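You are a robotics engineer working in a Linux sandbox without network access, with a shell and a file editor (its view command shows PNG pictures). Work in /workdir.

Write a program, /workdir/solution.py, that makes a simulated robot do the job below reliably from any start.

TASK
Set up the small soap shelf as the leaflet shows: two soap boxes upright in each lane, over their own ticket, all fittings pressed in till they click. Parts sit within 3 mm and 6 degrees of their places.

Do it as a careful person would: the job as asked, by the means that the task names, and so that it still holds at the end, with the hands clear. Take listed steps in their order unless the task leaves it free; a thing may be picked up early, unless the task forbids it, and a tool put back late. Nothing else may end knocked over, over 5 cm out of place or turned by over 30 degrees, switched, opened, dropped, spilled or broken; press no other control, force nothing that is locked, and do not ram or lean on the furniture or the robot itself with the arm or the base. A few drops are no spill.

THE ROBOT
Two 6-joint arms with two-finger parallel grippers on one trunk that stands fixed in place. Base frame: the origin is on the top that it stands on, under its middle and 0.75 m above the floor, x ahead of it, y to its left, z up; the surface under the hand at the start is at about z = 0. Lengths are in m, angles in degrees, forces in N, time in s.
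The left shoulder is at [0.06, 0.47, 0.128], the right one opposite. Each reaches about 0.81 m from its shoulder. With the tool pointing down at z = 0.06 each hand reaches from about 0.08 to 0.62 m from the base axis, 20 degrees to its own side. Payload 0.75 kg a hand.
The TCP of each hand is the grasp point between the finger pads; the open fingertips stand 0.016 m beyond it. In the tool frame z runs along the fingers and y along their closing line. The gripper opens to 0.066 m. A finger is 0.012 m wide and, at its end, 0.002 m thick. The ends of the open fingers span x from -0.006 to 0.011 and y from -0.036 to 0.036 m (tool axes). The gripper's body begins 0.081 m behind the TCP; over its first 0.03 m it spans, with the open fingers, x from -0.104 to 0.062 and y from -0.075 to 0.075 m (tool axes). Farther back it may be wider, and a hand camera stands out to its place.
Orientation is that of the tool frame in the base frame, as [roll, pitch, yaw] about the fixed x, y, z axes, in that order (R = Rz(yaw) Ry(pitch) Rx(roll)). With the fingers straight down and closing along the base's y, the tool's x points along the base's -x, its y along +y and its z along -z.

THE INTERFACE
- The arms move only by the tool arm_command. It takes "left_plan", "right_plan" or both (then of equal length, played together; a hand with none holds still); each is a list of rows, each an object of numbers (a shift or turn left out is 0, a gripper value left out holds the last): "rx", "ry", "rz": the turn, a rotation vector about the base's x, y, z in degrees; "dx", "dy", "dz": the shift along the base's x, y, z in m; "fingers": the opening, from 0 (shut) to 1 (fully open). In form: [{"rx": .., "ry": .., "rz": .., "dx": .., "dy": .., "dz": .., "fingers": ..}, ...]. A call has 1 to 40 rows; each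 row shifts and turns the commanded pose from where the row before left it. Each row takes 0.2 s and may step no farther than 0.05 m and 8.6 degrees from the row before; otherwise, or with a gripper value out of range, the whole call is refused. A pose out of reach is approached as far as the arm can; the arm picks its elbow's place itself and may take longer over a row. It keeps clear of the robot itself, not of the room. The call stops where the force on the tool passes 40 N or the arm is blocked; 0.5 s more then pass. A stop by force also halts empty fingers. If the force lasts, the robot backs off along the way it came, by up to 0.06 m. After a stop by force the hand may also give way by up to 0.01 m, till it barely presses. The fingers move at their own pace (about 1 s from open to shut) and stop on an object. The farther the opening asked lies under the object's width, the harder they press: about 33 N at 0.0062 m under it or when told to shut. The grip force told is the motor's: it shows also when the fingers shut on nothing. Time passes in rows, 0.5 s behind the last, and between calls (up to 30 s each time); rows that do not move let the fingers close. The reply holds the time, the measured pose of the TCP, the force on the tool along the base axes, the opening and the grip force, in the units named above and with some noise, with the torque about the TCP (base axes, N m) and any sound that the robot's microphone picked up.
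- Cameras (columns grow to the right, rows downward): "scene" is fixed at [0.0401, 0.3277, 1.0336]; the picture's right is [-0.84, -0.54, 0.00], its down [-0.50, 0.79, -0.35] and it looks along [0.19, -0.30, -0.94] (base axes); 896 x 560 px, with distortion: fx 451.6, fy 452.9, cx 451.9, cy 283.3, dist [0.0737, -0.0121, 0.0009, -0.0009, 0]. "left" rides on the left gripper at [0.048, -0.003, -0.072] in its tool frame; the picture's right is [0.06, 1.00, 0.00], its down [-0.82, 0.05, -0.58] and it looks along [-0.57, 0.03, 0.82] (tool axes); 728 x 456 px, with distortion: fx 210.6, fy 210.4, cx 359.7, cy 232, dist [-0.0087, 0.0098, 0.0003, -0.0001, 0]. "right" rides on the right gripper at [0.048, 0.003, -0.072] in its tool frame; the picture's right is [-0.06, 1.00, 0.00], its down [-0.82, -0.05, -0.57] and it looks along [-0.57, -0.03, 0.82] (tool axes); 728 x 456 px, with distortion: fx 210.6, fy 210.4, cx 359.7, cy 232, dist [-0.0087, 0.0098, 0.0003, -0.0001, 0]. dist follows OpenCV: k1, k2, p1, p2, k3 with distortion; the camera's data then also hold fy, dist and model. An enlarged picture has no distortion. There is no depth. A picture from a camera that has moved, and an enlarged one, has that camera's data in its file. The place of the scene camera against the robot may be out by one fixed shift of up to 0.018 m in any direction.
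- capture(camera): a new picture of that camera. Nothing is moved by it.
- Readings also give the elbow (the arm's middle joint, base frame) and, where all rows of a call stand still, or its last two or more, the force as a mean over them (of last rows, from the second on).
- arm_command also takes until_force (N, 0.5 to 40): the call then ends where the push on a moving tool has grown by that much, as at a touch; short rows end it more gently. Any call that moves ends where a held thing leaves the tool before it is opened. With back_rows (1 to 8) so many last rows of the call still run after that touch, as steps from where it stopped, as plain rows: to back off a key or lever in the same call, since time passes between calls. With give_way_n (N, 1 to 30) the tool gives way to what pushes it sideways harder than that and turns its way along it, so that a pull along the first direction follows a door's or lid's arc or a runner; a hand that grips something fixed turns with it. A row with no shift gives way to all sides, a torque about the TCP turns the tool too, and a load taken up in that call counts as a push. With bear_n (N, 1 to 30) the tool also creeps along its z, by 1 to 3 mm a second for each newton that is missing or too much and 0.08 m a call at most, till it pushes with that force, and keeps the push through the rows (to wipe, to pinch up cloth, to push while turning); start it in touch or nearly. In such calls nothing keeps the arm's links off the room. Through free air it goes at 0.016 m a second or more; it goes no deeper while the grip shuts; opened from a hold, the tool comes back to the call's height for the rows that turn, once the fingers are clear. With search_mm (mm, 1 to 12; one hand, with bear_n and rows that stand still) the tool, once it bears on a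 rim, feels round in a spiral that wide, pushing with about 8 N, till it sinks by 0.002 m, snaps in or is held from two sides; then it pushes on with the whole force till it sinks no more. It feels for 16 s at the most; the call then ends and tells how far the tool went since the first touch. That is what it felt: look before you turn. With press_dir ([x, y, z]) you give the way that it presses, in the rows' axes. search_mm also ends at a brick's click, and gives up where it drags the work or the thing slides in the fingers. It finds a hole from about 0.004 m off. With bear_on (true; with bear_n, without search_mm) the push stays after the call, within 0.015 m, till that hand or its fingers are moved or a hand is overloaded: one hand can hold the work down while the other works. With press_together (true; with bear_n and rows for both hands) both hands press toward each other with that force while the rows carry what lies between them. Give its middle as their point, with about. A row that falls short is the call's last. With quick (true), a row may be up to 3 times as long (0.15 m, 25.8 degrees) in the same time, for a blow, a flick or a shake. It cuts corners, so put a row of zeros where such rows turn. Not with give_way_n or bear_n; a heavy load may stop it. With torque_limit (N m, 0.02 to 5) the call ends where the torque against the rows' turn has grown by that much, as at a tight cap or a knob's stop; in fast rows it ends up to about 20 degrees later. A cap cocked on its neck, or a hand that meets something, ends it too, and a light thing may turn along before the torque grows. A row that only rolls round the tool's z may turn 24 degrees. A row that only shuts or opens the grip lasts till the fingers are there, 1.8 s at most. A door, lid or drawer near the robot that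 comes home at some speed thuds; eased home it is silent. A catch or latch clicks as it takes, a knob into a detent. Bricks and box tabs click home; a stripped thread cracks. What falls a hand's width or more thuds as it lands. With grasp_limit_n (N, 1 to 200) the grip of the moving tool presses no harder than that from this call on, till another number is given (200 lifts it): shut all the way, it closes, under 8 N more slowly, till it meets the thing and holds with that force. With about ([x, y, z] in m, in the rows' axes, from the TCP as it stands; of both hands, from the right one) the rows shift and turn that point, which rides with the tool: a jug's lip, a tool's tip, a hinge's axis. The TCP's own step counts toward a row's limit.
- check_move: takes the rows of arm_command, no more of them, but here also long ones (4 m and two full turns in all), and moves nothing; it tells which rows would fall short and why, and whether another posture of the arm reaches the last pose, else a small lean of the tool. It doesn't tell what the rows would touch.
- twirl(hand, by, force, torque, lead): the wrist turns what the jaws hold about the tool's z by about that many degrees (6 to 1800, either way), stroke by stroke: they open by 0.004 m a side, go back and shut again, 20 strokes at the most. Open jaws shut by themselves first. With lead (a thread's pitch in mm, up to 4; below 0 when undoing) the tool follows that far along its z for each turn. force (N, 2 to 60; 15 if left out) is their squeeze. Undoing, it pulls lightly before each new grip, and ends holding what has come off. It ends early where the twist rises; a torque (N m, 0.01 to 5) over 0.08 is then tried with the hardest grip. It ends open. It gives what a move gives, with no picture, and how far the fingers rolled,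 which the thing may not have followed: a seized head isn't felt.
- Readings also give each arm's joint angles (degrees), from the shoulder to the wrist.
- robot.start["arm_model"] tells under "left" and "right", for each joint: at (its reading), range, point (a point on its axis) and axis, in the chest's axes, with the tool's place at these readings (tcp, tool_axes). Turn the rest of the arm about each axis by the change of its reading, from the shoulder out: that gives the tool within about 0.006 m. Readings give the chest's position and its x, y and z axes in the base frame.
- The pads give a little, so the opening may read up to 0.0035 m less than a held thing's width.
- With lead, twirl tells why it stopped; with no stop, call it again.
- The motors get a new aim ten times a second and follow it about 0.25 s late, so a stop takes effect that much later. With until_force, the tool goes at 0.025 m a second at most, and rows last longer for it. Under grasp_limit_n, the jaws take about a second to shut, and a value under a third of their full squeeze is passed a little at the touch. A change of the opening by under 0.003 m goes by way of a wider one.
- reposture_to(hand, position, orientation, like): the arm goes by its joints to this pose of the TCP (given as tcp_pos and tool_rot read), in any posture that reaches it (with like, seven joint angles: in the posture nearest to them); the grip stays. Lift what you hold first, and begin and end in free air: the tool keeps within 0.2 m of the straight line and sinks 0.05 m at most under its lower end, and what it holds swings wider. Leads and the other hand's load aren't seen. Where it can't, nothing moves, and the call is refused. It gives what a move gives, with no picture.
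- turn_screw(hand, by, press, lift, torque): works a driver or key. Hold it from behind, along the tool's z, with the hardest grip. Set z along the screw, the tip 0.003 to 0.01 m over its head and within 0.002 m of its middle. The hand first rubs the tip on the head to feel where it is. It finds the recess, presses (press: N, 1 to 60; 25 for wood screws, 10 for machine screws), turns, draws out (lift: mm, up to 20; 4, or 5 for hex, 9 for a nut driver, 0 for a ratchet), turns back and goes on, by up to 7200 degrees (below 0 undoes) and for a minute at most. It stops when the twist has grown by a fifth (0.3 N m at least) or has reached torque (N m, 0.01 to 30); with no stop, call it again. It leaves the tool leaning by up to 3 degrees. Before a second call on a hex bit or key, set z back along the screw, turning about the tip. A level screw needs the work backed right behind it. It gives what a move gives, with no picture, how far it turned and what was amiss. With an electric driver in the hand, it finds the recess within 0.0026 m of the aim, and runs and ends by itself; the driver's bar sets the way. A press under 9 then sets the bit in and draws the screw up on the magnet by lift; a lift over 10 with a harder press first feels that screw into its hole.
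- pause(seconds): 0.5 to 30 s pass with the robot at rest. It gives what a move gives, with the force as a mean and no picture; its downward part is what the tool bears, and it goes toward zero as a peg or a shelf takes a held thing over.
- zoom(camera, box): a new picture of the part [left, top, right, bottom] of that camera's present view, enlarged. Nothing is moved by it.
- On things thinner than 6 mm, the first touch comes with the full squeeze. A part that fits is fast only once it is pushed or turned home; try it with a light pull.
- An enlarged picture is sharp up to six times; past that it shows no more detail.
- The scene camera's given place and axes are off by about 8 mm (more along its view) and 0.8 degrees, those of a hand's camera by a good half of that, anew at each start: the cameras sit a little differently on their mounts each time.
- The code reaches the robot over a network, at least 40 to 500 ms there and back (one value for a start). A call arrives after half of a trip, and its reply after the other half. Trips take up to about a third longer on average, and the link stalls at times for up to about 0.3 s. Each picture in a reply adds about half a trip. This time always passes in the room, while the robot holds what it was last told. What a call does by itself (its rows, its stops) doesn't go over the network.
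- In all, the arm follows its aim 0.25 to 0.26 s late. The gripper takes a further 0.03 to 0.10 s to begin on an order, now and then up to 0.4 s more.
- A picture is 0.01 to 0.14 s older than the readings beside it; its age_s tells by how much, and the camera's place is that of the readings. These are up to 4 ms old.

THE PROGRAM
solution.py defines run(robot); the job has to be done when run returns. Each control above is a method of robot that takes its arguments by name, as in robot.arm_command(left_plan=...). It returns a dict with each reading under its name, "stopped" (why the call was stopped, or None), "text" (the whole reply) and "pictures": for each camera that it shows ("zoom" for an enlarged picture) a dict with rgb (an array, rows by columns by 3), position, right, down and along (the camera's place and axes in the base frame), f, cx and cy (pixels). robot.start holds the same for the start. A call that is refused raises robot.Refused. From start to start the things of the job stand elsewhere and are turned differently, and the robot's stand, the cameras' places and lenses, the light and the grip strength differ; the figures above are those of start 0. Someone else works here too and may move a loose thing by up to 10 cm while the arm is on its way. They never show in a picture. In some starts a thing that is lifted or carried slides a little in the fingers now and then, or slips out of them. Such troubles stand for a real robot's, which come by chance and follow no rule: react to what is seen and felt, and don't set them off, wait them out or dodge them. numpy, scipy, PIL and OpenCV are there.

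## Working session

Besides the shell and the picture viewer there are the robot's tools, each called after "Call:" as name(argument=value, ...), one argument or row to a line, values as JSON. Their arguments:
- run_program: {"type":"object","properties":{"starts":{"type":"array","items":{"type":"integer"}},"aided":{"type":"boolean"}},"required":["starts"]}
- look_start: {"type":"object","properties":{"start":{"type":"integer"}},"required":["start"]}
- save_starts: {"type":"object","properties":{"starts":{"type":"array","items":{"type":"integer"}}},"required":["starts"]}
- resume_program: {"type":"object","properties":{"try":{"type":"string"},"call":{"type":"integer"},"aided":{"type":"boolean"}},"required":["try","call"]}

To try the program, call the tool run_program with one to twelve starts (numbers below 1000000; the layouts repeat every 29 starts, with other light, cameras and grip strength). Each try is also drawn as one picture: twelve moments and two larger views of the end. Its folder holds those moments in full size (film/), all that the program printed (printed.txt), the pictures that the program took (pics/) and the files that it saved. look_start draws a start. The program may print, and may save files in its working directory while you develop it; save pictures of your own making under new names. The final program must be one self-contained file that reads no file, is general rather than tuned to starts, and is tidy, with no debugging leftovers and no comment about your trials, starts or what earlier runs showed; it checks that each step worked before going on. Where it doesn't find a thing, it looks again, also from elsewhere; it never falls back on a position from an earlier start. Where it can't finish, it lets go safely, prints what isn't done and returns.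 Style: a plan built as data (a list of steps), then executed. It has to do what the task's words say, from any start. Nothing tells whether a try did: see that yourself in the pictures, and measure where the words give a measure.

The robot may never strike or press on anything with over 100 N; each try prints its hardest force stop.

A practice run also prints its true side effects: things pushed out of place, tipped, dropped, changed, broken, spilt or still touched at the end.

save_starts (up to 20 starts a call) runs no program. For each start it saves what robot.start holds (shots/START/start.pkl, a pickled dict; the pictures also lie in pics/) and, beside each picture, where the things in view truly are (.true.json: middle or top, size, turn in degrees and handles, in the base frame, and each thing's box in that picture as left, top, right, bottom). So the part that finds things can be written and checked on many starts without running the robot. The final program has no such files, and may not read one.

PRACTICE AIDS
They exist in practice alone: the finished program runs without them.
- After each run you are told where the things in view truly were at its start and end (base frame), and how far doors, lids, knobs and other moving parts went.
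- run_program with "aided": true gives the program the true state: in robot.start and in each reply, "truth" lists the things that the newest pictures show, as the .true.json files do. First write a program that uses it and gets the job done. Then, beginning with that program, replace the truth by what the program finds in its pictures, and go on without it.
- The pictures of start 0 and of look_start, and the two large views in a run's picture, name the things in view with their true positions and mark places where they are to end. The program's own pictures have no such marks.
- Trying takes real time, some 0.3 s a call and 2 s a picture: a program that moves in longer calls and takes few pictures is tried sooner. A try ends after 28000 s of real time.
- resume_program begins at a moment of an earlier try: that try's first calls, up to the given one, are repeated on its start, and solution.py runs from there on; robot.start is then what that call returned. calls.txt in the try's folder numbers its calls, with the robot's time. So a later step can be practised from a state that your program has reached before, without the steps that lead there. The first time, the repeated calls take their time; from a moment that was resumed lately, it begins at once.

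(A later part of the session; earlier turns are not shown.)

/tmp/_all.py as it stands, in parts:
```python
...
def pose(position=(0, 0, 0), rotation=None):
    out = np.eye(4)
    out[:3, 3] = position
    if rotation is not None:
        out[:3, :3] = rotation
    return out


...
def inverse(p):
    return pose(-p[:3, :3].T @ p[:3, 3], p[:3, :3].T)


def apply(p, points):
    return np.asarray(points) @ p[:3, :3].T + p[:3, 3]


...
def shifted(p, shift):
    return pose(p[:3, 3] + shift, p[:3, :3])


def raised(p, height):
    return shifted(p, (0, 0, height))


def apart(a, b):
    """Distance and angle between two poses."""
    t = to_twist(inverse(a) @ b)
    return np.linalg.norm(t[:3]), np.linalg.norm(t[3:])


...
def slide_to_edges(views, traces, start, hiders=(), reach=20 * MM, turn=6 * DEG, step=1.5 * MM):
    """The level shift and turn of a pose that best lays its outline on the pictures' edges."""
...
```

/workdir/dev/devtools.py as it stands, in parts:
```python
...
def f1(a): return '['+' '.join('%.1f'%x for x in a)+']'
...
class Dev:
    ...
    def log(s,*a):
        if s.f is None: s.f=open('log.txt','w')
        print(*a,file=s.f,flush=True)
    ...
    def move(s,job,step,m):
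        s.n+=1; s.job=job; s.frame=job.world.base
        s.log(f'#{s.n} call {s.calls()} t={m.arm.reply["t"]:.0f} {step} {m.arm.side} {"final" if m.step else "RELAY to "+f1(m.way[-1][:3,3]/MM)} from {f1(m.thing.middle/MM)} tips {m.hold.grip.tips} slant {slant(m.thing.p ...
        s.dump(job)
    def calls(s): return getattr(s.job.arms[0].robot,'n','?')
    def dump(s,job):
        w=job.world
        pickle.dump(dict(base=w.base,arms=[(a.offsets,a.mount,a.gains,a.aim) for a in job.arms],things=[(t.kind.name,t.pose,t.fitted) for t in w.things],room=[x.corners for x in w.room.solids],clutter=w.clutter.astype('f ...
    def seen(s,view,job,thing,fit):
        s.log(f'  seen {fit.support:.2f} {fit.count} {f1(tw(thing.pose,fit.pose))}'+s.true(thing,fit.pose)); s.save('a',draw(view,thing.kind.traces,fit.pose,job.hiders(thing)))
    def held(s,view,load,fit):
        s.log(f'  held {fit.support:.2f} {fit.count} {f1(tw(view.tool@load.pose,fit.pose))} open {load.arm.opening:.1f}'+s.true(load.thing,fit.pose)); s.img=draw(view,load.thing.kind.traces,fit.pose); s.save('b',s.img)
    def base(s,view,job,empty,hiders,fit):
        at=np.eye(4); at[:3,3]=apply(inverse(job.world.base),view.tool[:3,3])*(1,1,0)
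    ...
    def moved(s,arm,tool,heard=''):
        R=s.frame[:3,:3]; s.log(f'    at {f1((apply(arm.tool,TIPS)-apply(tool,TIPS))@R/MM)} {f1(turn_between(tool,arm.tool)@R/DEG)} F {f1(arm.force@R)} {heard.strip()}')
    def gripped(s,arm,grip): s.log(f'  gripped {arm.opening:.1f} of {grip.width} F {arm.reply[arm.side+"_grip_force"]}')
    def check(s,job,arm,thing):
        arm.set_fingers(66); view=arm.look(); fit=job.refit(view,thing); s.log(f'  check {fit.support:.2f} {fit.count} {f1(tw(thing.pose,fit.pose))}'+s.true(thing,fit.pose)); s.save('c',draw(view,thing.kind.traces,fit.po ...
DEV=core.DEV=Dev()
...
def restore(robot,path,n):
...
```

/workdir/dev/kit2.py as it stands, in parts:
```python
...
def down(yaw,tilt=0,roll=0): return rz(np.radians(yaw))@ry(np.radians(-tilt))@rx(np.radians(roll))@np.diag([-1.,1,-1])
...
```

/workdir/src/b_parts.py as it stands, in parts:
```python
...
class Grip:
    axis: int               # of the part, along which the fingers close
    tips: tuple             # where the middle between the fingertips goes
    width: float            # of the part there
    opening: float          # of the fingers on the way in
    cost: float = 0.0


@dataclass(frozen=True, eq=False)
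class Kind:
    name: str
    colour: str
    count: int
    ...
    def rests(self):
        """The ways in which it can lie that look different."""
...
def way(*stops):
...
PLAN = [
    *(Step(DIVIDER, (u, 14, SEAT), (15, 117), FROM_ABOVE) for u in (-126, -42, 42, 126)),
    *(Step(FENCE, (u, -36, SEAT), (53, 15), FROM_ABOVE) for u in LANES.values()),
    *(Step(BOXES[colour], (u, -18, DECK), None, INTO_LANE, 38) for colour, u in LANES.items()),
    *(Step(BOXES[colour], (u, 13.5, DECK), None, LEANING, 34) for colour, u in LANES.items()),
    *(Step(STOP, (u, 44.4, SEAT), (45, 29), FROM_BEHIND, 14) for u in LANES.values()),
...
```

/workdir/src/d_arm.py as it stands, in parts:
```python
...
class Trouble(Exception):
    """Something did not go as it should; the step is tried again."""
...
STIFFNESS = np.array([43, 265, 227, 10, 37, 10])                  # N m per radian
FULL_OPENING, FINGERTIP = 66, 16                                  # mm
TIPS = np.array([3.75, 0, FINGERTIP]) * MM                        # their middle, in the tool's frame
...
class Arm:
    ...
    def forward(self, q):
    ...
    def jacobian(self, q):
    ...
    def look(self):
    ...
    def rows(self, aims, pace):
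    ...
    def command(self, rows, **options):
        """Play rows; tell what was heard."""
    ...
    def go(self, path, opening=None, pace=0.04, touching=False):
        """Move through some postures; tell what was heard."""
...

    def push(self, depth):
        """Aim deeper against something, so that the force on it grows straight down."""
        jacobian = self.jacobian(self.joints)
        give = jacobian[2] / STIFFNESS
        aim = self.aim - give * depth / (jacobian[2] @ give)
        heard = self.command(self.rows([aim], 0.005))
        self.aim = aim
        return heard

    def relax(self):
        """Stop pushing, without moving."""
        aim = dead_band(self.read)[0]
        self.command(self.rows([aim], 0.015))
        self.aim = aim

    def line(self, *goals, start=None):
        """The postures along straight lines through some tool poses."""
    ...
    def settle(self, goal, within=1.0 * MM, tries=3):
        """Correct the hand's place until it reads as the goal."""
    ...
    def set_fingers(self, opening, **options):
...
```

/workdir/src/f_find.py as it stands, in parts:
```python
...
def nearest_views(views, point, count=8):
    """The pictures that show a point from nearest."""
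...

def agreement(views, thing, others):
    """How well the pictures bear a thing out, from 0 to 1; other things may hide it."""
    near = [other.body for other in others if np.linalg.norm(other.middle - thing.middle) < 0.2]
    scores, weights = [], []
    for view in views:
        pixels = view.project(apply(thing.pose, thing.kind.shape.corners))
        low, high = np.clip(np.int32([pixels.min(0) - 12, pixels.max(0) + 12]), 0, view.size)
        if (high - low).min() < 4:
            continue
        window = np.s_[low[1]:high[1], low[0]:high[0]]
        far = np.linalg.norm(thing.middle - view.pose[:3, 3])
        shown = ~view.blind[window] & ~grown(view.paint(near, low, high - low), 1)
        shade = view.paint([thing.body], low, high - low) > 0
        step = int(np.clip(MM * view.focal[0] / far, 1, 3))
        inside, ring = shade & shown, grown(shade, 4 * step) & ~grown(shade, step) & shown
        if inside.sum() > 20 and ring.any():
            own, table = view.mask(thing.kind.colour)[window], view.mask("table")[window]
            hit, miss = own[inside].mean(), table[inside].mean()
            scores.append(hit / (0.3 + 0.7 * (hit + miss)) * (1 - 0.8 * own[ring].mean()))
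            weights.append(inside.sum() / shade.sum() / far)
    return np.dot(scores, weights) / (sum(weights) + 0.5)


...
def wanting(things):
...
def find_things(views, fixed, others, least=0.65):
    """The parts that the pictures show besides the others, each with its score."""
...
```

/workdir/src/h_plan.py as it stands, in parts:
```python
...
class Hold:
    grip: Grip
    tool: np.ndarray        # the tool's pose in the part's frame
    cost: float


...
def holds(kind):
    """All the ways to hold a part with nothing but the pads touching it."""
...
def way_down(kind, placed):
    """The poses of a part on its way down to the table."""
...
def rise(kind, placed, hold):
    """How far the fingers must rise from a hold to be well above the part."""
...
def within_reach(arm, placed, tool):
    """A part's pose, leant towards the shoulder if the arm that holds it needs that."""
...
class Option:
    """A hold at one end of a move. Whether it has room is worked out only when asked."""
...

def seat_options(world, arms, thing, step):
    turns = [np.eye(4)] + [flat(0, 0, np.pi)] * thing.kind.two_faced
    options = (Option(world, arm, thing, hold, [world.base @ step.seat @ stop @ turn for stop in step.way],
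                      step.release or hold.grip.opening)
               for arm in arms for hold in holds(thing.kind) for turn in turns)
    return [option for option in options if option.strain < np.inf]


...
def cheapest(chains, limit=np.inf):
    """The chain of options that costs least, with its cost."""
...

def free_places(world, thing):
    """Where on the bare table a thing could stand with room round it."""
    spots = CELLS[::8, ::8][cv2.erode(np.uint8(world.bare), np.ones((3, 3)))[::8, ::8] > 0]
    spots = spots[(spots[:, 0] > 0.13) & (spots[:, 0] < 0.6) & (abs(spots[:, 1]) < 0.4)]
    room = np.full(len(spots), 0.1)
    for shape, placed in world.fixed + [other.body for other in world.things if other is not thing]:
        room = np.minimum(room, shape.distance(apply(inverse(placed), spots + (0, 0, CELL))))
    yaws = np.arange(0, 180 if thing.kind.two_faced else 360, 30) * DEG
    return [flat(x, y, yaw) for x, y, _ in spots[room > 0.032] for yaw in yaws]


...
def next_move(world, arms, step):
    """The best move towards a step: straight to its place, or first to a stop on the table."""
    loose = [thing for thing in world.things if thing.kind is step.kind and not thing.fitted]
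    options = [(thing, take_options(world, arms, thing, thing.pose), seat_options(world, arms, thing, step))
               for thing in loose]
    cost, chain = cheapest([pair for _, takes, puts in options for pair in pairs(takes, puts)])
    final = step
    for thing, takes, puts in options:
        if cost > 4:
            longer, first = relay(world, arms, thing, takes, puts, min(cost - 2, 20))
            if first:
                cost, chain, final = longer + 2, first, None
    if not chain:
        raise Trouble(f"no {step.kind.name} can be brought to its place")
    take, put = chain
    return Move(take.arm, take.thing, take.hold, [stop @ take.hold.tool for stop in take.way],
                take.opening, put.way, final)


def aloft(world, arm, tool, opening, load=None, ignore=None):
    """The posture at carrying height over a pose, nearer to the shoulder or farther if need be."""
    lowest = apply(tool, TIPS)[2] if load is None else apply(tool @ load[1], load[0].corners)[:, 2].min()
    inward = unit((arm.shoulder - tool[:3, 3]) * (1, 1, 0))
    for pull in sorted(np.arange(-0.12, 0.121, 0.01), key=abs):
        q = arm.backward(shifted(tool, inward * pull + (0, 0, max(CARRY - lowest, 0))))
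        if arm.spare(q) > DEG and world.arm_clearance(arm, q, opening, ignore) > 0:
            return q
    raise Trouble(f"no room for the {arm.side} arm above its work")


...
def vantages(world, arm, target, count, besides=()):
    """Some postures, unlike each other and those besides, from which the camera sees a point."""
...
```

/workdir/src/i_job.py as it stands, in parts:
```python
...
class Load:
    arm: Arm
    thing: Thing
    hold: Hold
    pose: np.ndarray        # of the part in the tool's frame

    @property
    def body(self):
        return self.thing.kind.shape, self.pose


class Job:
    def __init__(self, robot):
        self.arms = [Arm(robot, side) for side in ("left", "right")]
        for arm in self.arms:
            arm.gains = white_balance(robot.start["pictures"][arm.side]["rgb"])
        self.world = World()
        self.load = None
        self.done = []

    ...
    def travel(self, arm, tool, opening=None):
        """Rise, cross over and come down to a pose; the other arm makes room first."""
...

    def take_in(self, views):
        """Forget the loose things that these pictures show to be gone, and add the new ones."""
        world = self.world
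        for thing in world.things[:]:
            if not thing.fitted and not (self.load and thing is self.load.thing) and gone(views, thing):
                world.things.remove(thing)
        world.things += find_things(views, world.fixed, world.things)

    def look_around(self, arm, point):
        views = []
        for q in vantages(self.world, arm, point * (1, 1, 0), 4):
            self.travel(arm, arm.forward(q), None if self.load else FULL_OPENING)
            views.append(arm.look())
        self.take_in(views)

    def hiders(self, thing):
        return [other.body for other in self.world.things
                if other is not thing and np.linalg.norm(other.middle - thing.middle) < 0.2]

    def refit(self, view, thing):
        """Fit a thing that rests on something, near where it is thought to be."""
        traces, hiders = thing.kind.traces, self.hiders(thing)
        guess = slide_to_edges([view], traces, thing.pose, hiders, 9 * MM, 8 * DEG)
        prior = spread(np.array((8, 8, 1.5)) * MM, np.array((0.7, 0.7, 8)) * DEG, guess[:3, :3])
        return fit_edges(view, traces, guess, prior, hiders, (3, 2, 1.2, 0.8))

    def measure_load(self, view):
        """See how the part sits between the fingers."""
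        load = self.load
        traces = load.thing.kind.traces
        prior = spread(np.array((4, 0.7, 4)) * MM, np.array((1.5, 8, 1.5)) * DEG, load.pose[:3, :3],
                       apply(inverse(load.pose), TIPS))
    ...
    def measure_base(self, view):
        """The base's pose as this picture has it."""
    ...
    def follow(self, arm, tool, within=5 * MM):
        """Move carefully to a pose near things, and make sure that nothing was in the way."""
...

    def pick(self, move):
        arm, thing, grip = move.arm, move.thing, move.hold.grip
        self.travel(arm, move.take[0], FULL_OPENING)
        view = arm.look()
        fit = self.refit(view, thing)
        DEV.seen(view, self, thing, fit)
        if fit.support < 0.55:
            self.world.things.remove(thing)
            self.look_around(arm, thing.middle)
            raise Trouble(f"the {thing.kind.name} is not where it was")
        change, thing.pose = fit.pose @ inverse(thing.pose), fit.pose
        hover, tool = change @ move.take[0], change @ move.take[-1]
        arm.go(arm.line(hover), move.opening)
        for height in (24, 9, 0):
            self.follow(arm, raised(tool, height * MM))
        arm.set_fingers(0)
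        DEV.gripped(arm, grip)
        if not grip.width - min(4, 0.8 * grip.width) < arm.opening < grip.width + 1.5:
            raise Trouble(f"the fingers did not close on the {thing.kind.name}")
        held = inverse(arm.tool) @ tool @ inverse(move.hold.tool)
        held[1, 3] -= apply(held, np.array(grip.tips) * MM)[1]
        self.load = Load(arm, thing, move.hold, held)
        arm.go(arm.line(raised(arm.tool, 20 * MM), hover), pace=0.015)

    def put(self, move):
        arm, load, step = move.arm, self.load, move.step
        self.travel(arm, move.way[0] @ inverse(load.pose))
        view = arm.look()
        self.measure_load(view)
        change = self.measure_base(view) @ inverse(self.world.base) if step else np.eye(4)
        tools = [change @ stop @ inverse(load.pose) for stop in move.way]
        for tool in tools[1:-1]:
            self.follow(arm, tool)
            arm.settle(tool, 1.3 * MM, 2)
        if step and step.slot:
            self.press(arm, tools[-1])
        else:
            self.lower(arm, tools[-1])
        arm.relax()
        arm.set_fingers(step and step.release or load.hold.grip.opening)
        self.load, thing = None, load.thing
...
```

```bash
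cd /workdir; python3 - <<'EOF'
p='src/f_find.py'; s=open(p).read()
s=s.replace('''def agreement(views, thing, others):
    """How well the pictures bear a thing out, from 0 to 1; other things may hide it."""
''','''def agreement(views, thing, others, unseen=0.0):
    """How well the pictures bear a thing out, from 0 to 1; near to unseen where others hide it."""
''')
s=s.replace("    return np.dot(scores, weights) / (sum(weights) + 0.5)","    return (np.dot(scores, weights) + 0.5 * unseen) / (sum(weights) + 0.5)")
open(p,'w').write(s)

p='src/d_arm.py'; s=open(p).read()
a=s.index("    def push(self"); b=s.index("    def relax(self")
s=s[:a]+'''    def push(self, force):
        """Aim deeper against something, so that the force on it grows straight down."""
        aim = self.aim - self.jacobian(self.joints)[2] * force / STIFFNESS
        heard = self.command(self.rows([aim], 0.005))
        self.aim = aim
        return heard

'''+s[b:]
open(p,'w').write(s)

p='src/h_plan.py'; s=open(p).read()
s=s.replace('''def aloft(''','''def ways_on(world, load, step):
    """The way for a part that is in the hand already: to a step's place, or else to the table."""
    arm, thing = load.arm, load.thing
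    hold = Hold(load.grip, inverse(load.pose), 0.0)
    if step:
        _, chain = cheapest([option] for option in seat_options(world, [arm], thing, step, [hold]))
        if chain:
            return chain[0].way, step
    options = [Option(world, arm, thing, hold, way_down(thing.kind, placed @ rest), load.grip.opening,
                      np.linalg.norm(placed[:2, 3] - arm.tool[:2, 3]) * 5 + 9 * (rest is not thing.kind.rests[0]))
               for placed in free_places(world, thing, 0.05) for rest in thing.kind.rests]
    _, chain = cheapest([option] for option in options)
    if not chain:
        raise Trouble(f"there is no room to set the {thing.kind.name} down")
    return chain[0].way, None


def aloft(''')
s=s.replace('''def seat_options(world, arms, thing, step):''','''def seat_options(world, arms, thing, step, choice):''')
s=s.replace("for arm in arms for hold in holds(thing.kind) for turn in turns)","for arm in arms for hold in choice for turn in turns)")
s=s.replace("seat_options(world, arms, thing, step))\n               for thing in loose]","seat_options(world, arms, thing, step, holds(step.kind)))\n               for thing in loose]")
s=s.replace("def free_places(world, thing):","def free_places(world, thing, least=0.032):").replace("spots[room > 0.032]","spots[room > least]")
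s=s.replace("yaws = np.arange(0, 180 if thing.kind.two_faced else 360, 30) * DEG","yaws = np.arange(0, 360, 30) * DEG")
open(p,'w').write(s)

p='src/i_job.py'; s=open(p).read()
s=s.replace("    hold: Hold\n    pose: np.ndarray        # of the part in the tool's frame\n","    grip: Grip\n    pose: np.ndarray        # of the part in the tool's frame\n    tries: int = 0          # how often it has been offered to its place\n")
a=s.index("    def take_in(self"); b=s.index("    def hiders(self")
s=s[:a]+'''    def take_in(self, views):
        """Forget the loose things that these pictures show to be gone, and add the new ones."""
        world = self.world

        def borne_out(thing, unseen):
            others = [other for other in world.things if other is not thing]
            return agreement(nearest_views(views, thing.middle), thing, others, unseen)

        world.things = [thing for thing in world.things if thing.fitted or borne_out(thing, 1.0) > 0.6]
        for new in find_things(views, world.fixed, world.things):
            alike = [thing for thing in world.things if thing.kind is new.kind]
            world.things.append(new)
            if len(alike) >= new.kind.count:
                world.things.remove(min((thing for thing in alike + [new] if not thing.fitted),
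                                        key=lambda thing: borne_out(thing, 0.7)))
        DEV.world(self, views)

    def look_around(self, arm, point):
        """Take in what stands round a point, and look farther if a part is then missing."""
        views = []
        for others, count in (([arm], 4), (self.arms, 5)):
            for looker in others:
                had = [view.read + looker.offsets for view in views if view.arm is looker]
                for q in vantages(self.world, looker, point * (1, 1, 0), count, had):
                    self.travel(looker, looker.forward(q), FULL_OPENING)
                    views.append(looker.look())
            self.take_in(views)
            if not wanting(self.world.things):
                return

'''+s[b:]
s=s.replace('''        guess = slide_to_edges([view], traces, thing.pose, hiders, 9 * MM, 8 * DEG)
''','''        guess = thing.pose
        for reach, turn, step in ((21, 12, 3), (6, 3, 1.5)):
            guess = slide_to_edges([view], traces, guess, hiders, reach * MM, turn * DEG, step * MM)
''')
a=s.index("    def pick(self")
s=s[:a]+'''    def pick(self, move):
        arm, thing, grip = move.arm, move.thing, move.hold.grip
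        self.busy = arm
        self.travel(arm, move.take[0], FULL_OPENING)
        view = arm.look()
        fit = self.refit(view, thing)
        DEV.seen(view, self, thing, fit)
        shift, turn = apart(thing.pose, fit.pose)
        if fit.support < 0.55 or shift > 12 * MM or turn > 12 * DEG:
            self.world.things.remove(thing)
            raise Trouble(f"the {thing.kind.name} is not where it was")
        change, thing.pose = fit.pose @ inverse(thing.pose), fit.pose
        hover, tool = change @ move.take[0], change @ move.take[-1]
        arm.go(arm.line(hover), move.opening, pace=0.02)
        self.retreat = hover, move.opening
        for height in (24, 9, 0):
            self.follow(arm, raised(tool, height * MM))
        arm.set_fingers(0)
        DEV.gripped(arm, grip)
        if not grip.fits(arm.opening):
            raise Trouble(f"the fingers did not close on the {thing.kind.name}")
        held = inverse(arm.tool) @ tool @ inverse(move.hold.tool)
        held[1, 3] -= apply(held, np.array(grip.tips) * MM)[1]
        self.load = Load(arm, thing, grip, held)
        self.back_off(arm)

    def back_off(self, arm):
        """Leave a tight place the way that the hand came in."""
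        if self.retreat:
            (tool, _), self.retreat = self.retreat, None
            first = shifted(arm.tool, (tool[:3, 3] - arm.tool[:3, 3]) * (0, 0, 0.45))
            arm.go(arm.line(first, tool), pace=0.012)

    def put(self, way, step):
        load = self.load
        arm, thing = load.arm, load.thing
        self.travel(arm, way[0] @ inverse(load.pose))
        view, planned = arm.look(), load.pose
        self.measure_load(view)
        shift, turn = apart(planned @ pose(thing.kind.shape.middle), load.pose @ pose(thing.kind.shape.middle))
        if shift > 5 * MM or turn > 5 * DEG:
            raise Trouble(f"the {thing.kind.name} has slid in the fingers")
        change = self.measure_base(view) @ inverse(self.world.base) if step else np.eye(4)
        tools = [change @ stop @ inverse(load.pose) for stop in way]
        opening = step and step.release or load.grip.opening
        load.tries += 1
        self.retreat = tools[0], opening
        for tool in tools[1:-1]:
            self.follow(arm, tool)
            arm.settle(tool, 1.3 * MM, 2)
        if step and step.slot:
            self.press(arm, tools[-1])
        else:
            self.lower(arm, tools[-1])
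        arm.relax()
        arm.set_fingers(opening)
        self.load, self.retreat, thing.pose = None, None, way[-1]
        hold = Hold(load.grip, inverse(load.pose), 0.0)
        up = thing.pose[:3, 2] if step else np.array([0, 0, 1.0])
        entry = within_reach(arm, shifted(thing.pose, up * rise(thing.kind, thing.pose, hold)), hold.tool)
        if step:
            thing.pose, thing.fitted = self.world.base @ step.seat, True
            self.done.append(step)
        arm.go(arm.line(shifted(arm.tool, up * 20 * MM), entry @ hold.tool), pace=0.012)
        if step:
            DEV.check(self, arm, thing)

    def lower(self, arm, tool):
        """Bring a part down until it stands."""
        arm.go(arm.line(raised(tool, -1.5 * MM)), pace=0.008, touching=True)
        DEV.moved(arm, tool)
        for _ in range(2):
            if arm.tool[2, 3] - tool[2, 3] > 2 * MM:
                arm.push(2.5)
                DEV.moved(arm, tool)
        if apart(arm.tool, tool)[0] > 4 * MM:
            raise Trouble(f"the {self.load.thing.kind.name} does not come down")

    def press(self, arm, tool):
        """Push a fitting home until it clicks."""
        heard = arm.go(arm.line(tool), pace=0.008, touching=True)
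        DEV.moved(arm, tool, heard)
        for force in (7, 5, 5, 5, 4, 4):
            if "snap" in heard or np.linalg.norm(arm.force) > 30:
                break
            heard = arm.push(force)
            DEV.moved(arm, tool, heard)
        if "snap" not in heard:
            raise Trouble(f"the {self.load.thing.kind.name} does not click")

    def recover(self):
        """Get the hand clear after some trouble, and see how things stand."""
        arm = self.busy
        arm.relax()
        if self.load and not self.load.grip.fits(arm.opening):
            self.world.things.remove(self.load.thing)
            self.load = None
        if not self.load:
            arm.set_fingers(self.retreat[1] if self.retreat else FULL_OPENING)
        self.back_off(arm)
        if not self.load:
            self.look_around(arm, apply(arm.tool, TIPS))

    def carry_out(self, step):
        troubled = False
        for _ in range(14):
            try:
                if troubled:
                    self.recover()
                    troubled = False
                if self.load:
                    self.put(*ways_on(self.world, self.load, step if self.load.tries < 3 else None))
                else:
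                    move = next_move(self.world, self.arms, step)
                    DEV.move(self, step, move)
                    self.pick(move)
                    self.put(move.way, move.step)
            except Trouble as trouble:
                print(f"At {step}: {trouble}.")
                DEV.trouble(self, trouble)
                troubled = True
            if step in self.done and not troubled:
                return
        raise Trouble(f"{step} could not be placed")
'''
s=s.replace("        self.load = None\n        self.done = []","        self.busy = self.arms[0]    # the arm that worked last\n        self.load = None\n        self.retreat = None         # in a tight place: the pose to go back to, and how wide to open\n        self.done = []")
open(p,'w').write(s)

p='src/b_parts.py'; s=open(p).read()
s=s.replace("""    cost: float = 0.0

""","""    cost: float = 0.0

    def fits(self, opening):
        \"\"\"Whether shut fingers that read this opening hold the part.\"\"\"
        return self.width - min(4, 0.8 * self.width) < opening < self.width + 1.5

""",1)
open(p,'w').write(s)

p='dev/devtools.py'; s=open(p).read()
s=s.replace("    def gripped(","""    def world(s,job,views):
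        s.log('  world: wanting',[k.name for k in wanting(job.world.things)],[(t.kind.name,f1(t.middle/MM),'up' if t.upright else 'LYING') for t in job.world.things if not t.fitted and getattr(t,'logged',0)==0 or not t.upright])
        for t in job.world.things: t.logged=1
    def trouble(s,job,t):
        s.log(f'  TROUBLE at call {s.calls()}: {t}; open {job.busy.opening:.1f} tips {f1(apply(job.busy.tool,TIPS)/MM)}')
        if getattr(s,'stop',0): raise SystemExit
    def gripped(""")
s=s.replace("        s.dump(job)\n","        s.dump(job)\n        for t in job.world.things: t.logged=1\n")
s=s.replace("    def held(s,view,load,fit):\n","    def held(s,view,load,fit):\n        pickle.dump(dict(side=load.arm.side,kind=load.thing.kind.name,pose=load.pose,tool=view.tool,cam=view.pose,opening=view.opening,gains=load.arm.gains,truth=s.truth,base=s.job.world.base,grip=(load.grip.axis,load.grip.tips),rgb=cv2.imencode('.png',np.uint8(np.clip(view.rgb,0,255)))[1],focal=view.focal,centre=view.centre,empty=np.packbits(view.empty)),open(f'held{s.calls()}.pkl','wb'))\n")
open(p,'w').write(s)
EOF
cat > solution.py <<'EOF'
import sys; sys.path.insert(0,'/workdir/dev')
from devtools import *
def run(robot):
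    job=restore(robot,'/workdir/runs/015_start3/state342.pkl',342)
    try:
        for step in PLAN:
            if step not in job.done: job.carry_out(step)
    except Trouble as e:
        print('TROUBLE',e); DEV.log('TROUBLE',e)
    print(len(job.done),'done',time.process_time())
EOF
python3 -c "import solution"; head -3 runs/015_start3/calls.txt; tail -3 runs/015_start3/calls.txt; ls runs/015_start3/*.pkl
```

```text
1 1.8 s arm_command
2 4.4 s arm_command
3 7.2 s arm_command
350 578.3 s capture
351 580.8 s arm_command
352 580.9 s capture
runs/015_start3/rec.pkl
runs/015_start3/state233.pkl
runs/015_start3/state254.pkl
runs/015_start3/state276.pkl
runs/015_start3/state298.pkl
runs/015_start3/state314.pkl
runs/015_start3/state342.pkl
```

Call:
resume_program(
  try="015_start3",
  call=342,
  aided=true,
)

```text
start 3: the program ran to its end; ended at 1085 s after 264 calls; force stops 0; side effects: none; picture: runs/016_start3/film.png
truly, at the start (base frame, m): slotted shelf base middle [0.378, 0.05, 0.011], turned -90.0 degrees; lavender soap box middle [0.594, -0.257, 0.026], turned 88.0 degrees; lavender soap box middle [0.405, -0.165, 0.026], turned -42.0 degrees; olive soap box middle [0.404, -0.355, 0.026], turned -1.0 degrees; olive soap box middle [0.101, -0.174, 0.026], turned 101.0 degrees; orange soap box middle [0.303, -0.302, 0.026], turned -59.0 degrees; orange soap box middle [0.222, -0.002, 0.026], turned -173.0 degrees; lane divider middle [0.216, 0.204, 0.023], turned 46.0 degrees; lane divider middle [0.258, 0.347, 0.023], turned -31.0 degrees; lane divider middle [0.25, 0.471, 0.023], turned -114.0 degrees; lane divider middle [0.413, 0.541, 0.023], turned -1.0 degrees; front fence middle [0.5, 0.141, 0.014], turned 71.0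 degrees; back stop middle [0.595, 0.309, 0.028], turned -131.0 degrees; lavender price ticket middle [0.43, 0.258, 0.016], turned -141.0 degrees; front fence middle [0.637, 0.506, 0.014], turned 107.0 degrees; back stop middle [0.555, 0.402, 0.028], turned -117.0 degrees
truly, at the end (base frame, m): slotted shelf base middle [0.378, 0.05, 0.011], turned -90.0 degrees; lavender soap box middle [0.393, 0.136, 0.047], turned 90.0 degrees; lavender soap box middle [0.36, 0.135, 0.047], turned 89.0 degrees; olive soap box middle [0.359, 0.05, 0.047], turned 90.0 degrees; olive soap box middle [0.393, 0.052, 0.047], turned -90.0 degrees; orange soap box middle [0.391, -0.034, 0.047], turned 90.0 degrees; orange soap box middle [0.36, -0.034, 0.047], turned -90.0 degrees; lane divider middle [0.392, 0.176, 0.037], turned 90.0 degrees; lane divider middle [0.392, 0.008, 0.037], turned 90.0 degrees; lane divider middle [0.392, 0.092, 0.037], turned -90.0 degrees; lane divider middle [0.391, -0.076, 0.037], turned -90.0 degrees; front fence middle [0.342, 0.134, 0.028], turned 90.0 degrees; back stop middle [0.422, -0.034, 0.042], turned -90.0 degrees; lavender price ticket middle [0.313, 0.134, 0.03], turned -90.0 degrees; front fence middle [0.342, 0.05, 0.028], turned 90.0 degrees; back stop middle [0.422, 0.134, 0.042], turned -90.0 degrees
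At the olive box at 0, 13.5 mm on the base: the olive box is not where it was.
At the olive ticket at 0, -64.7 mm on the base: no olive ticket can be brought to its place.
At the olive ticket at 0, -64.7 mm on the base: no olive ticket can be brought to its place.
At the olive ticket at 0, -64.7 mm on the base: no olive ticket can be brought to its place.
At the olive ticket at 0, -64.7 mm on the base: no olive ticket can be brought to its place.
At the olive ticket at 0, -64.7 mm on the base: no olive ticket can be brought to its place.
At the olive ticket at 0, -64.7 mm on the base: the left arm stopped: stopped in row 2 (left hand): the arm was blocked (upper arm on something outside); the commanded pose is now the measured one.
At the olive ticket at 0, -64.7 mm on the base: the left arm stopped: stopped in row 12 (left hand): the arm was blocked; the commanded pose is now the measured one.
At the olive ticket at 0, -64.7 mm on the base: the left arm stopped: stopped in row 12 (left hand): the arm was blocked (upper arm on something outside); the commanded pose is now the measured one.
At the olive ticket at 0, -64.7 mm on the base: the left arm stopped: stopped in row 11 (left hand): the arm was blocked; the commanded pose is now the measured one.
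At the olive ticket at 0, -64.7 mm on the base: no olive ticket can be brought to its place.
At the olive ticket at 0, -64.7 mm on the base: the left arm stopped: stopped in row 10 (left hand): the arm was blocked (upper arm on something outside); the commanded pose is now the measured one.
At the olive ticket at 0, -64.7 mm on the base: the left arm stopped: stopped in row 6 (left hand): the arm was blocked (upper arm on something outside); the commanded pose is now the measured one.
At the olive ticket at 0, -64.7 mm on the base: no olive ticket can be brought to its place.
At the olive ticket at 0, -64.7 mm on the base: the left arm stopped: stopped in row 4 (left hand): the arm was blocked (upper arm on something outside); the commanded pose is now the measured one.
TROUBLE the olive ticket at 0, -64.7 mm on the base could not be placed
17 done 35.662089228
```

```bash
cd /workdir; cat runs/016_start3/log.txt | cut -c1-260 | head -150
```

```text
#1 call 342 t=557 the olive box at 0, 13.5 mm on the base left final from [103.0 -172.8 26.0] tips (0, 0, 38) slant 20/23
  seen 0.18 39 [-18.9 0.2 0.1 0.0 0.0 8.7] | true-mine [-64.5 4.6 -0.1] yaw -8.4 tilt 0 vs 0.0
  TROUBLE at call 344: the olive box is not where it was; open 66.1 tips [102.2 -168.9 86.4]
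  world: wanting [] [('olive box', '[126.8 -254.9 26.0]', 'up')]
#2 call 354 t=557 the olive box at 0, 13.5 mm on the base right final from [126.8 -254.9 26.0] tips (0, 0, 38) slant 30/32
  seen 0.84 119 [4.6 4.4 -2.2 0.0 0.0 -0.5] | true-mine [-2.5 -4.1 2.2] yaw 0.3 tilt 0 vs 0.0
    at [-0.1 0.5 -0.6] [0.2 0.1 -0.2] F [-1.0 0.7 2.4] 
    at [-0.6 -0.5 0.4] [0.0 0.2 0.1] F [-0.4 0.4 2.1] 
    at [-0.4 -0.0 -0.1] [-0.1 0.2 -0.1] F [-0.6 -0.6 2.5] 
  gripped 29.3 of 30 F 28.1
  held 0.71 70 [0.5 0.2 -0.1 -0.2 0.2 0.2] open 29.3 | true-mine [0.2 1.3 1.6] yaw -0.1 tilt 10 vs 10.4
  base 0.95 145 [-0.6 0.1 -0.2 0.1 0.0 0.1]
    at [-0.7 -0.5 0.8] [0.4 0.3 0.0] F [8.7 -7.9 -1.7] 
    at [-0.1 0.1 3.3] [-0.1 -0.1 0.2] F [-8.3 8.5 0.1] 
    at [0.8 0.2 -3.4] [0.1 0.1 -0.3] F [-9.0 8.9 -1.3] 
    at [-1.5 1.9 -0.5] [0.2 0.2 -0.1] F [-0.7 3.0 6.1] 
  check 0.62 111 [-2.5 1.2 -1.4 0.1 0.1 -0.2] | true-mine [0.5 1.4 1.4] yaw 0.2 tilt 0 vs 0.1
#3 call 380 t=626 the orange box at 84, 13.5 mm on the base right final from [307.1 -298.5 26.0] tips (0, 0, 38) slant 10/16
  seen 0.99 140 [0.6 4.3 -2.1 0.0 0.2 0.4] | true-mine [-3.2 -4.7 2.1] yaw 0.4 tilt 0 vs 0.2
    at [-0.5 -0.7 0.9] [0.1 -0.0 0.3] F [0.0 0.1 2.4] 
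    at [-0.4 0.3 -0.3] [0.1 -0.1 0.1] F [-1.2 -0.5 1.8] 
    at [-0.1 -0.1 -0.3] [0.0 -0.1 -0.2] F [-0.7 0.6 1.8] 
  gripped 29.3 of 30 F 28.4
  held 0.83 83 [-0.4 0.2 0.6 -0.4 0.0 0.1] open 29.3 | true-mine [-0.7 2.2 1.3] yaw -0.3 tilt 10 vs 10.5
  base 0.83 142 [0.3 -1.6 -0.4 -0.2 -0.1 0.0]
    at [0.0 0.6 2.5] [0.0 0.2 0.4] F [8.6 -7.7 -3.1] 
    at [0.7 0.4 -1.2] [0.1 -0.0 -0.2] F [-8.1 8.4 0.2] 
    at [0.4 -0.1 -1.9] [-0.2 -0.4 0.1] F [-8.9 8.2 -0.3] 
    at [0.2 1.2 0.0] [0.0 -0.0 -0.2] F [-8.5 7.9 -0.3] 
  check 0.84 129 [1.0 -2.9 -1.2 -0.1 -0.3 -0.0] | true-mine [-0.8 2.3 1.2] yaw 0.0 tilt 0 vs 0.3
#4 call 403 t=590 the back stop at -84, 44.4 mm on the base left final from [548.9 408.3 28.0] tips (0, 6, 29) slant 0/0
  seen 0.87 183 [0.8 0.9 -2.3 -0.7 0.1 0.9] | true-mine [-0.7 0.8 2.3] yaw -0.1 tilt 0 vs 0.7
    at [-0.8 -0.5 0.6] [0.2 -0.0 0.1] F [0.8 2.7 2.1] 
    at [-0.0 -0.5 -0.2] [0.3 0.1 0.2] F [0.1 2.8 2.8] 
    at [1.1 -0.1 0.1] [-0.2 -0.1 -0.2] F [0.5 0.8 2.3] 
  gripped 2.9 of 4 F 28.1
  held 0.95 126 [0.4 0.1 0.5 -0.3 -0.3 -0.2] open 2.9 | true-mine [0.1 0.1 1.3] yaw 0.2 tilt 1 vs 0.5
  base 0.93 104 [0.5 -0.6 -1.1 -0.1 -0.0 -0.1]
    at [-0.5 0.4 0.9] [-0.1 0.1 0.2] F [1.5 1.5 1.5] 
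    at [-1.3 -0.1 -0.4] [-0.0 0.2 -0.1] F [5.2 6.3 -0.5] 
    >> call 419  : snap
    at [0.1 0.1 0.0] [0.1 -0.0 -0.1] F [2.4 2.0 4.8] snap
  check 0.76 67 [0.3 0.0 -1.0 -0.5 0.1 0.2] | true-mine [-0.4 -0.7 1.0] yaw -0.2 tilt 0 vs 0.5
#5 call 424 t=698 the back stop at 0, 44.4 mm on the base left final from [336.9 427.4 28.0] tips (0, 6, 29) slant 0/0
  seen 0.97 220 [-1.0 1.4 -0.8 -0.0 -0.4 -2.9] | true-mine [-164.5 -225.6 1.9] yaw -52.8 tilt 0 vs 0.4
    at [0.6 -0.6 -0.3] [0.1 -0.2 0.0] F [-0.9 0.1 1.7] 
    at [0.4 -0.2 0.1] [0.1 -0.1 0.1] F [0.2 0.9 2.5] 
    at [0.5 0.2 -0.0] [0.0 -0.1 -0.1] F [0.2 0.5 1.8] 
  gripped 2.9 of 4 F 27.5
  held 0.80 128 [0.3 -0.5 -0.4 -0.1 -0.2 -0.4] open 2.9 | true-mine [-86.3 -10.3 -61.8] yaw 0.3 tilt 0 vs 4.1
  base 0.85 61 [0.2 -1.3 -0.4 -0.2 -0.0 0.1]
    at [-0.1 2.2 0.8] [0.1 -0.2 0.0] F [-8.9 -8.0 -1.4] 
    at [-1.3 0.9 -2.1] [0.1 -0.0 0.1] F [9.6 7.7 0.3] 
    at [0.4 0.5 -0.2] [-0.1 -0.0 -0.1] F [4.1 3.3 4.7] 
    >> call 441  : snap
    at [0.5 1.0 -1.2] [0.1 -0.2 -0.0] F [7.7 8.1 15.5] snap
  check 0.76 75 [0.4 -0.3 -0.4 -0.2 -0.0 1.4] | true-mine [-84.4 1.9 0.5] yaw -1.4 tilt 0 vs 0.2
#6 call 446 t=734 the back stop at 84, 44.4 mm on the base left RELAY to [220.0 60.0 0.0] from [591.7 315.5 28.0] tips (-14, -12.5, 40) slant 15/15
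  seen 0.88 188 [0.5 0.3 -1.9 -0.8 0.1 -1.5] | true-mine [-0.2 -0.1 1.9] yaw 0.3 tilt 0 vs 0.9
    at [0.4 0.3 -0.9] [-0.0 0.2 0.0] F [-3.4 -12.0 -1.3] 
    at [-0.2 -0.1 -0.5] [-0.1 0.1 0.1] F [3.0 14.1 0.2] 
    at [0.1 -0.2 -0.7] [-0.1 0.1 0.2] F [3.4 13.3 1.5] 
  gripped 2.3 of 3 F 28.0
  held 1.00 77 [0.1 -0.0 -0.8 -0.3 -0.0 0.4] open 2.3 | true-mine [-0.0 0.8 0.6] yaw -0.4 tilt 1 vs 0.4
    at [0.0 -0.9 0.9] [0.0 -0.1 -0.0] F [1.7 0.6 2.6] 
    at [-0.5 1.4 -0.0] [0.1 -0.1 0.0] F [1.7 -0.3 2.8] 
    at [1.2 0.5 -0.3] [0.1 -0.3 -0.3] F [2.6 0.1 6.7] 
#7 call 463 t=669 the back stop at 84, 44.4 mm on the base right final from [220.0 60.0 28.0] tips (0, 6, 29) slant 5/5
  seen 1.00 188 [1.1 2.3 -1.8 -0.3 -0.3 -0.4] | true-mine [-0.7 -3.3 1.8] yaw 0.2 tilt 0 vs 0.4
    at [0.0 0.5 0.8] [0.2 0.1 -0.1] F [-1.2 0.3 2.0] 
    at [-0.4 -1.6 -0.9] [-0.3 -0.0 0.2] F [-2.0 1.0 0.6] 
    at [-0.7 -0.3 0.3] [-0.1 -0.0 -0.0] F [-1.4 0.9 2.5] 
  gripped 2.9 of 4 F 27.9
  held 0.88 107 [-0.3 -1.0 0.8 -0.4 -0.4 -0.1] open 2.9 | true-mine [-0.9 0.4 1.6] yaw 0.3 tilt 4 vs 3.3
  base 0.92 79 [0.4 -0.1 -0.3 -0.0 -0.1 0.1]
    at [-1.4 0.0 5.5] [0.3 0.4 -0.1] F [1.9 -3.0 1.1] 
    at [-0.4 -0.9 1.3] [-0.0 0.1 -0.1] F [-9.1 8.2 -0.6] 
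    at [-0.3 -0.4 0.7] [0.1 0.1 0.2] F [-9.5 7.4 0.8] 
    >> call 483  : snap
    at [-0.1 -0.0 -0.1] [0.3 0.5 0.1] F [-6.8 7.1 -3.2] snap
  check 0.95 75 [0.6 -1.1 0.1 -0.4 -0.4 -0.5] | true-mine [-0.4 0.5 -0.1] yaw 0.5 tilt 0 vs 0.6
#8 call 488 t=779 the lavender ticket at -84, -64.7 mm on the base left final from [426.6 262.2 15.5] tips (0, 1, 12) slant 0/0
  seen 0.79 96 [0.3 1.3 -1.1 0.4 -0.1 -2.6] | true-mine [-0.6 0.2 1.6] yaw 0.4 tilt 0 vs 0.4
    at [0.8 0.7 0.8] [0.1 0.0 -0.0] F [1.1 1.5 2.6] 
    at [-0.2 -0.5 0.1] [0.0 0.2 -0.1] F [0.2 0.8 3.3] 
    at [-0.1 -0.7 0.2] [-0.1 -0.1 -0.1] F [1.0 0.4 2.1] 
  gripped 52.8 of 54 F 27.9
  held 0.61 51 [0.2 -0.0 -0.3 -0.1 -0.3 0.5] open 52.8 | true-mine [-0.7 0.8 0.4] yaw 0.4 tilt 0 vs 0.1
  base 0.97 194 [0.9 -0.8 -0.2 -0.1 -0.2 -0.2]
    at [0.3 0.0 1.0] [-0.0 -0.0 0.1] F [1.2 1.0 1.2] 
    at [0.4 -0.1 0.7] [0.0 -0.1 0.1] F [2.2 0.8 2.5] 
    at [0.1 -0.1 3.6] [0.1 -0.1 -0.0] F [-0.8 -0.4 9.7] 
    >> call 503  : snap
    at [-0.1 -0.3 0.3] [0.1 -0.2 -0.0] F [3.6 3.8 9.7] snap
  check 0.93 113 [0.6 -1.7 1.3 -1.2 -0.0 -0.1] | true-mine [-0.6 1.1 -0.7] yaw 0.1 tilt 0 vs 1.2
  TROUBLE at call 508: no olive ticket can be brought to its place; open 66.1 tips [313.6 135.2 70.1]
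  world: wanting [] []
  TROUBLE at call 518: no olive ticket can be brought to its place; open 66.1 tips [274.5 139.3 146.6]
  world: wanting [] []
  TROUBLE at call 529: no olive ticket can be brought to its place; open 66.1 tips [388.2 53.8 181.1]
  world: wanting [] []
  TROUBLE at call 539: no olive ticket can be brought to its place; open 66.1 tips [325.3 152.5 174.1]
  world: wanting [] []
  TROUBLE at call 550: no olive ticket can be brought to its place; open 66.1 tips [322.7 269.6 174.4]
    >> call 554 stopped in row 2 (left hand): the arm was blocked (upper arm on something outside); the commanded pose is now the measured one 
  TROUBLE at call 554: the left arm stopped: stopped in row 2 (left hand): the arm was blocked (upper arm on something outside); the commanded pose is now the measured one; open 66.1 tips [215.3 295.3 168.0]
    >> call 559 stopped in row 12 (left hand): the arm was blocked; the commanded pose is now the measured one 
  TROUBLE at call 559: the left arm stopped: stopped in row 12 (left hand): the arm was blocked; the commanded pose is now the measured one; open 66.1 tips [116.4 327.3 160.9]
    >> call 564 stopped in row 12 (left hand): the arm was blocked (upper arm on something outside); the commanded pose is now the measured one 
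  TROUBLE at call 564: the left arm stopped: stopped in row 12 (left hand): the arm was blocked (upper arm on something outside); the commanded pose is now the measured one; open 66.1 tips [46.6 280.7 148.9]
    >> call 571 stopped in row 11 (left hand): the arm was blocked; the commanded pose is now the measured one 
  TROUBLE at call 571: the left arm stopped: stopped in row 11 (left hand): the arm was blocked; the commanded pose is now the measured one; open 66.1 tips [86.7 347.9 141.9]
  world: wanting [] []
  TROUBLE at call 581: no olive ticket can be brought to its place; open 66.1 tips [-52.7 350.0 176.8]
    >> call 584 stopped in row 10 (left hand): the arm was blocked (upper arm on something outside); the commanded pose is now the measured one 
  TROUBLE at call 584: the left arm stopped: stopped in row 10 (left hand): the arm was blocked (upper arm on something outside); the commanded pose is now the measured one; open 66.1 tips [-24.9 345.9 154.9]
    >> call 589 stopped in row 6 (left hand): the arm was blocked (upper arm on something outside); the commanded pose is now the measured one 
  TROUBLE at call 589: the left arm stopped: stopped in row 6 (left hand): the arm was blocked (upper arm on something outside); the commanded pose is now the measured one; open 66.1 tips [-43.5 291.5 201.3]
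  world: wanting [] []
  TROUBLE at call 599: no olive ticket can be brought to its place; open 66.1 tips [135.2 322.2 134.0]
    >> call 606 stopped in row 4 (left hand): the arm was blocked (upper arm on something outside); the commanded pose is now the measured one 
  TROUBLE at call 606: the left arm stopped: stopped in row 4 (left hand): the arm was blocked (upper arm on something outside); the commanded pose is now the measured one; open 66.1 tips [-4.0 296.6 169.0]
TROUBLE the olive ticket at 0, -64.7 mm on the base could not be placed
```

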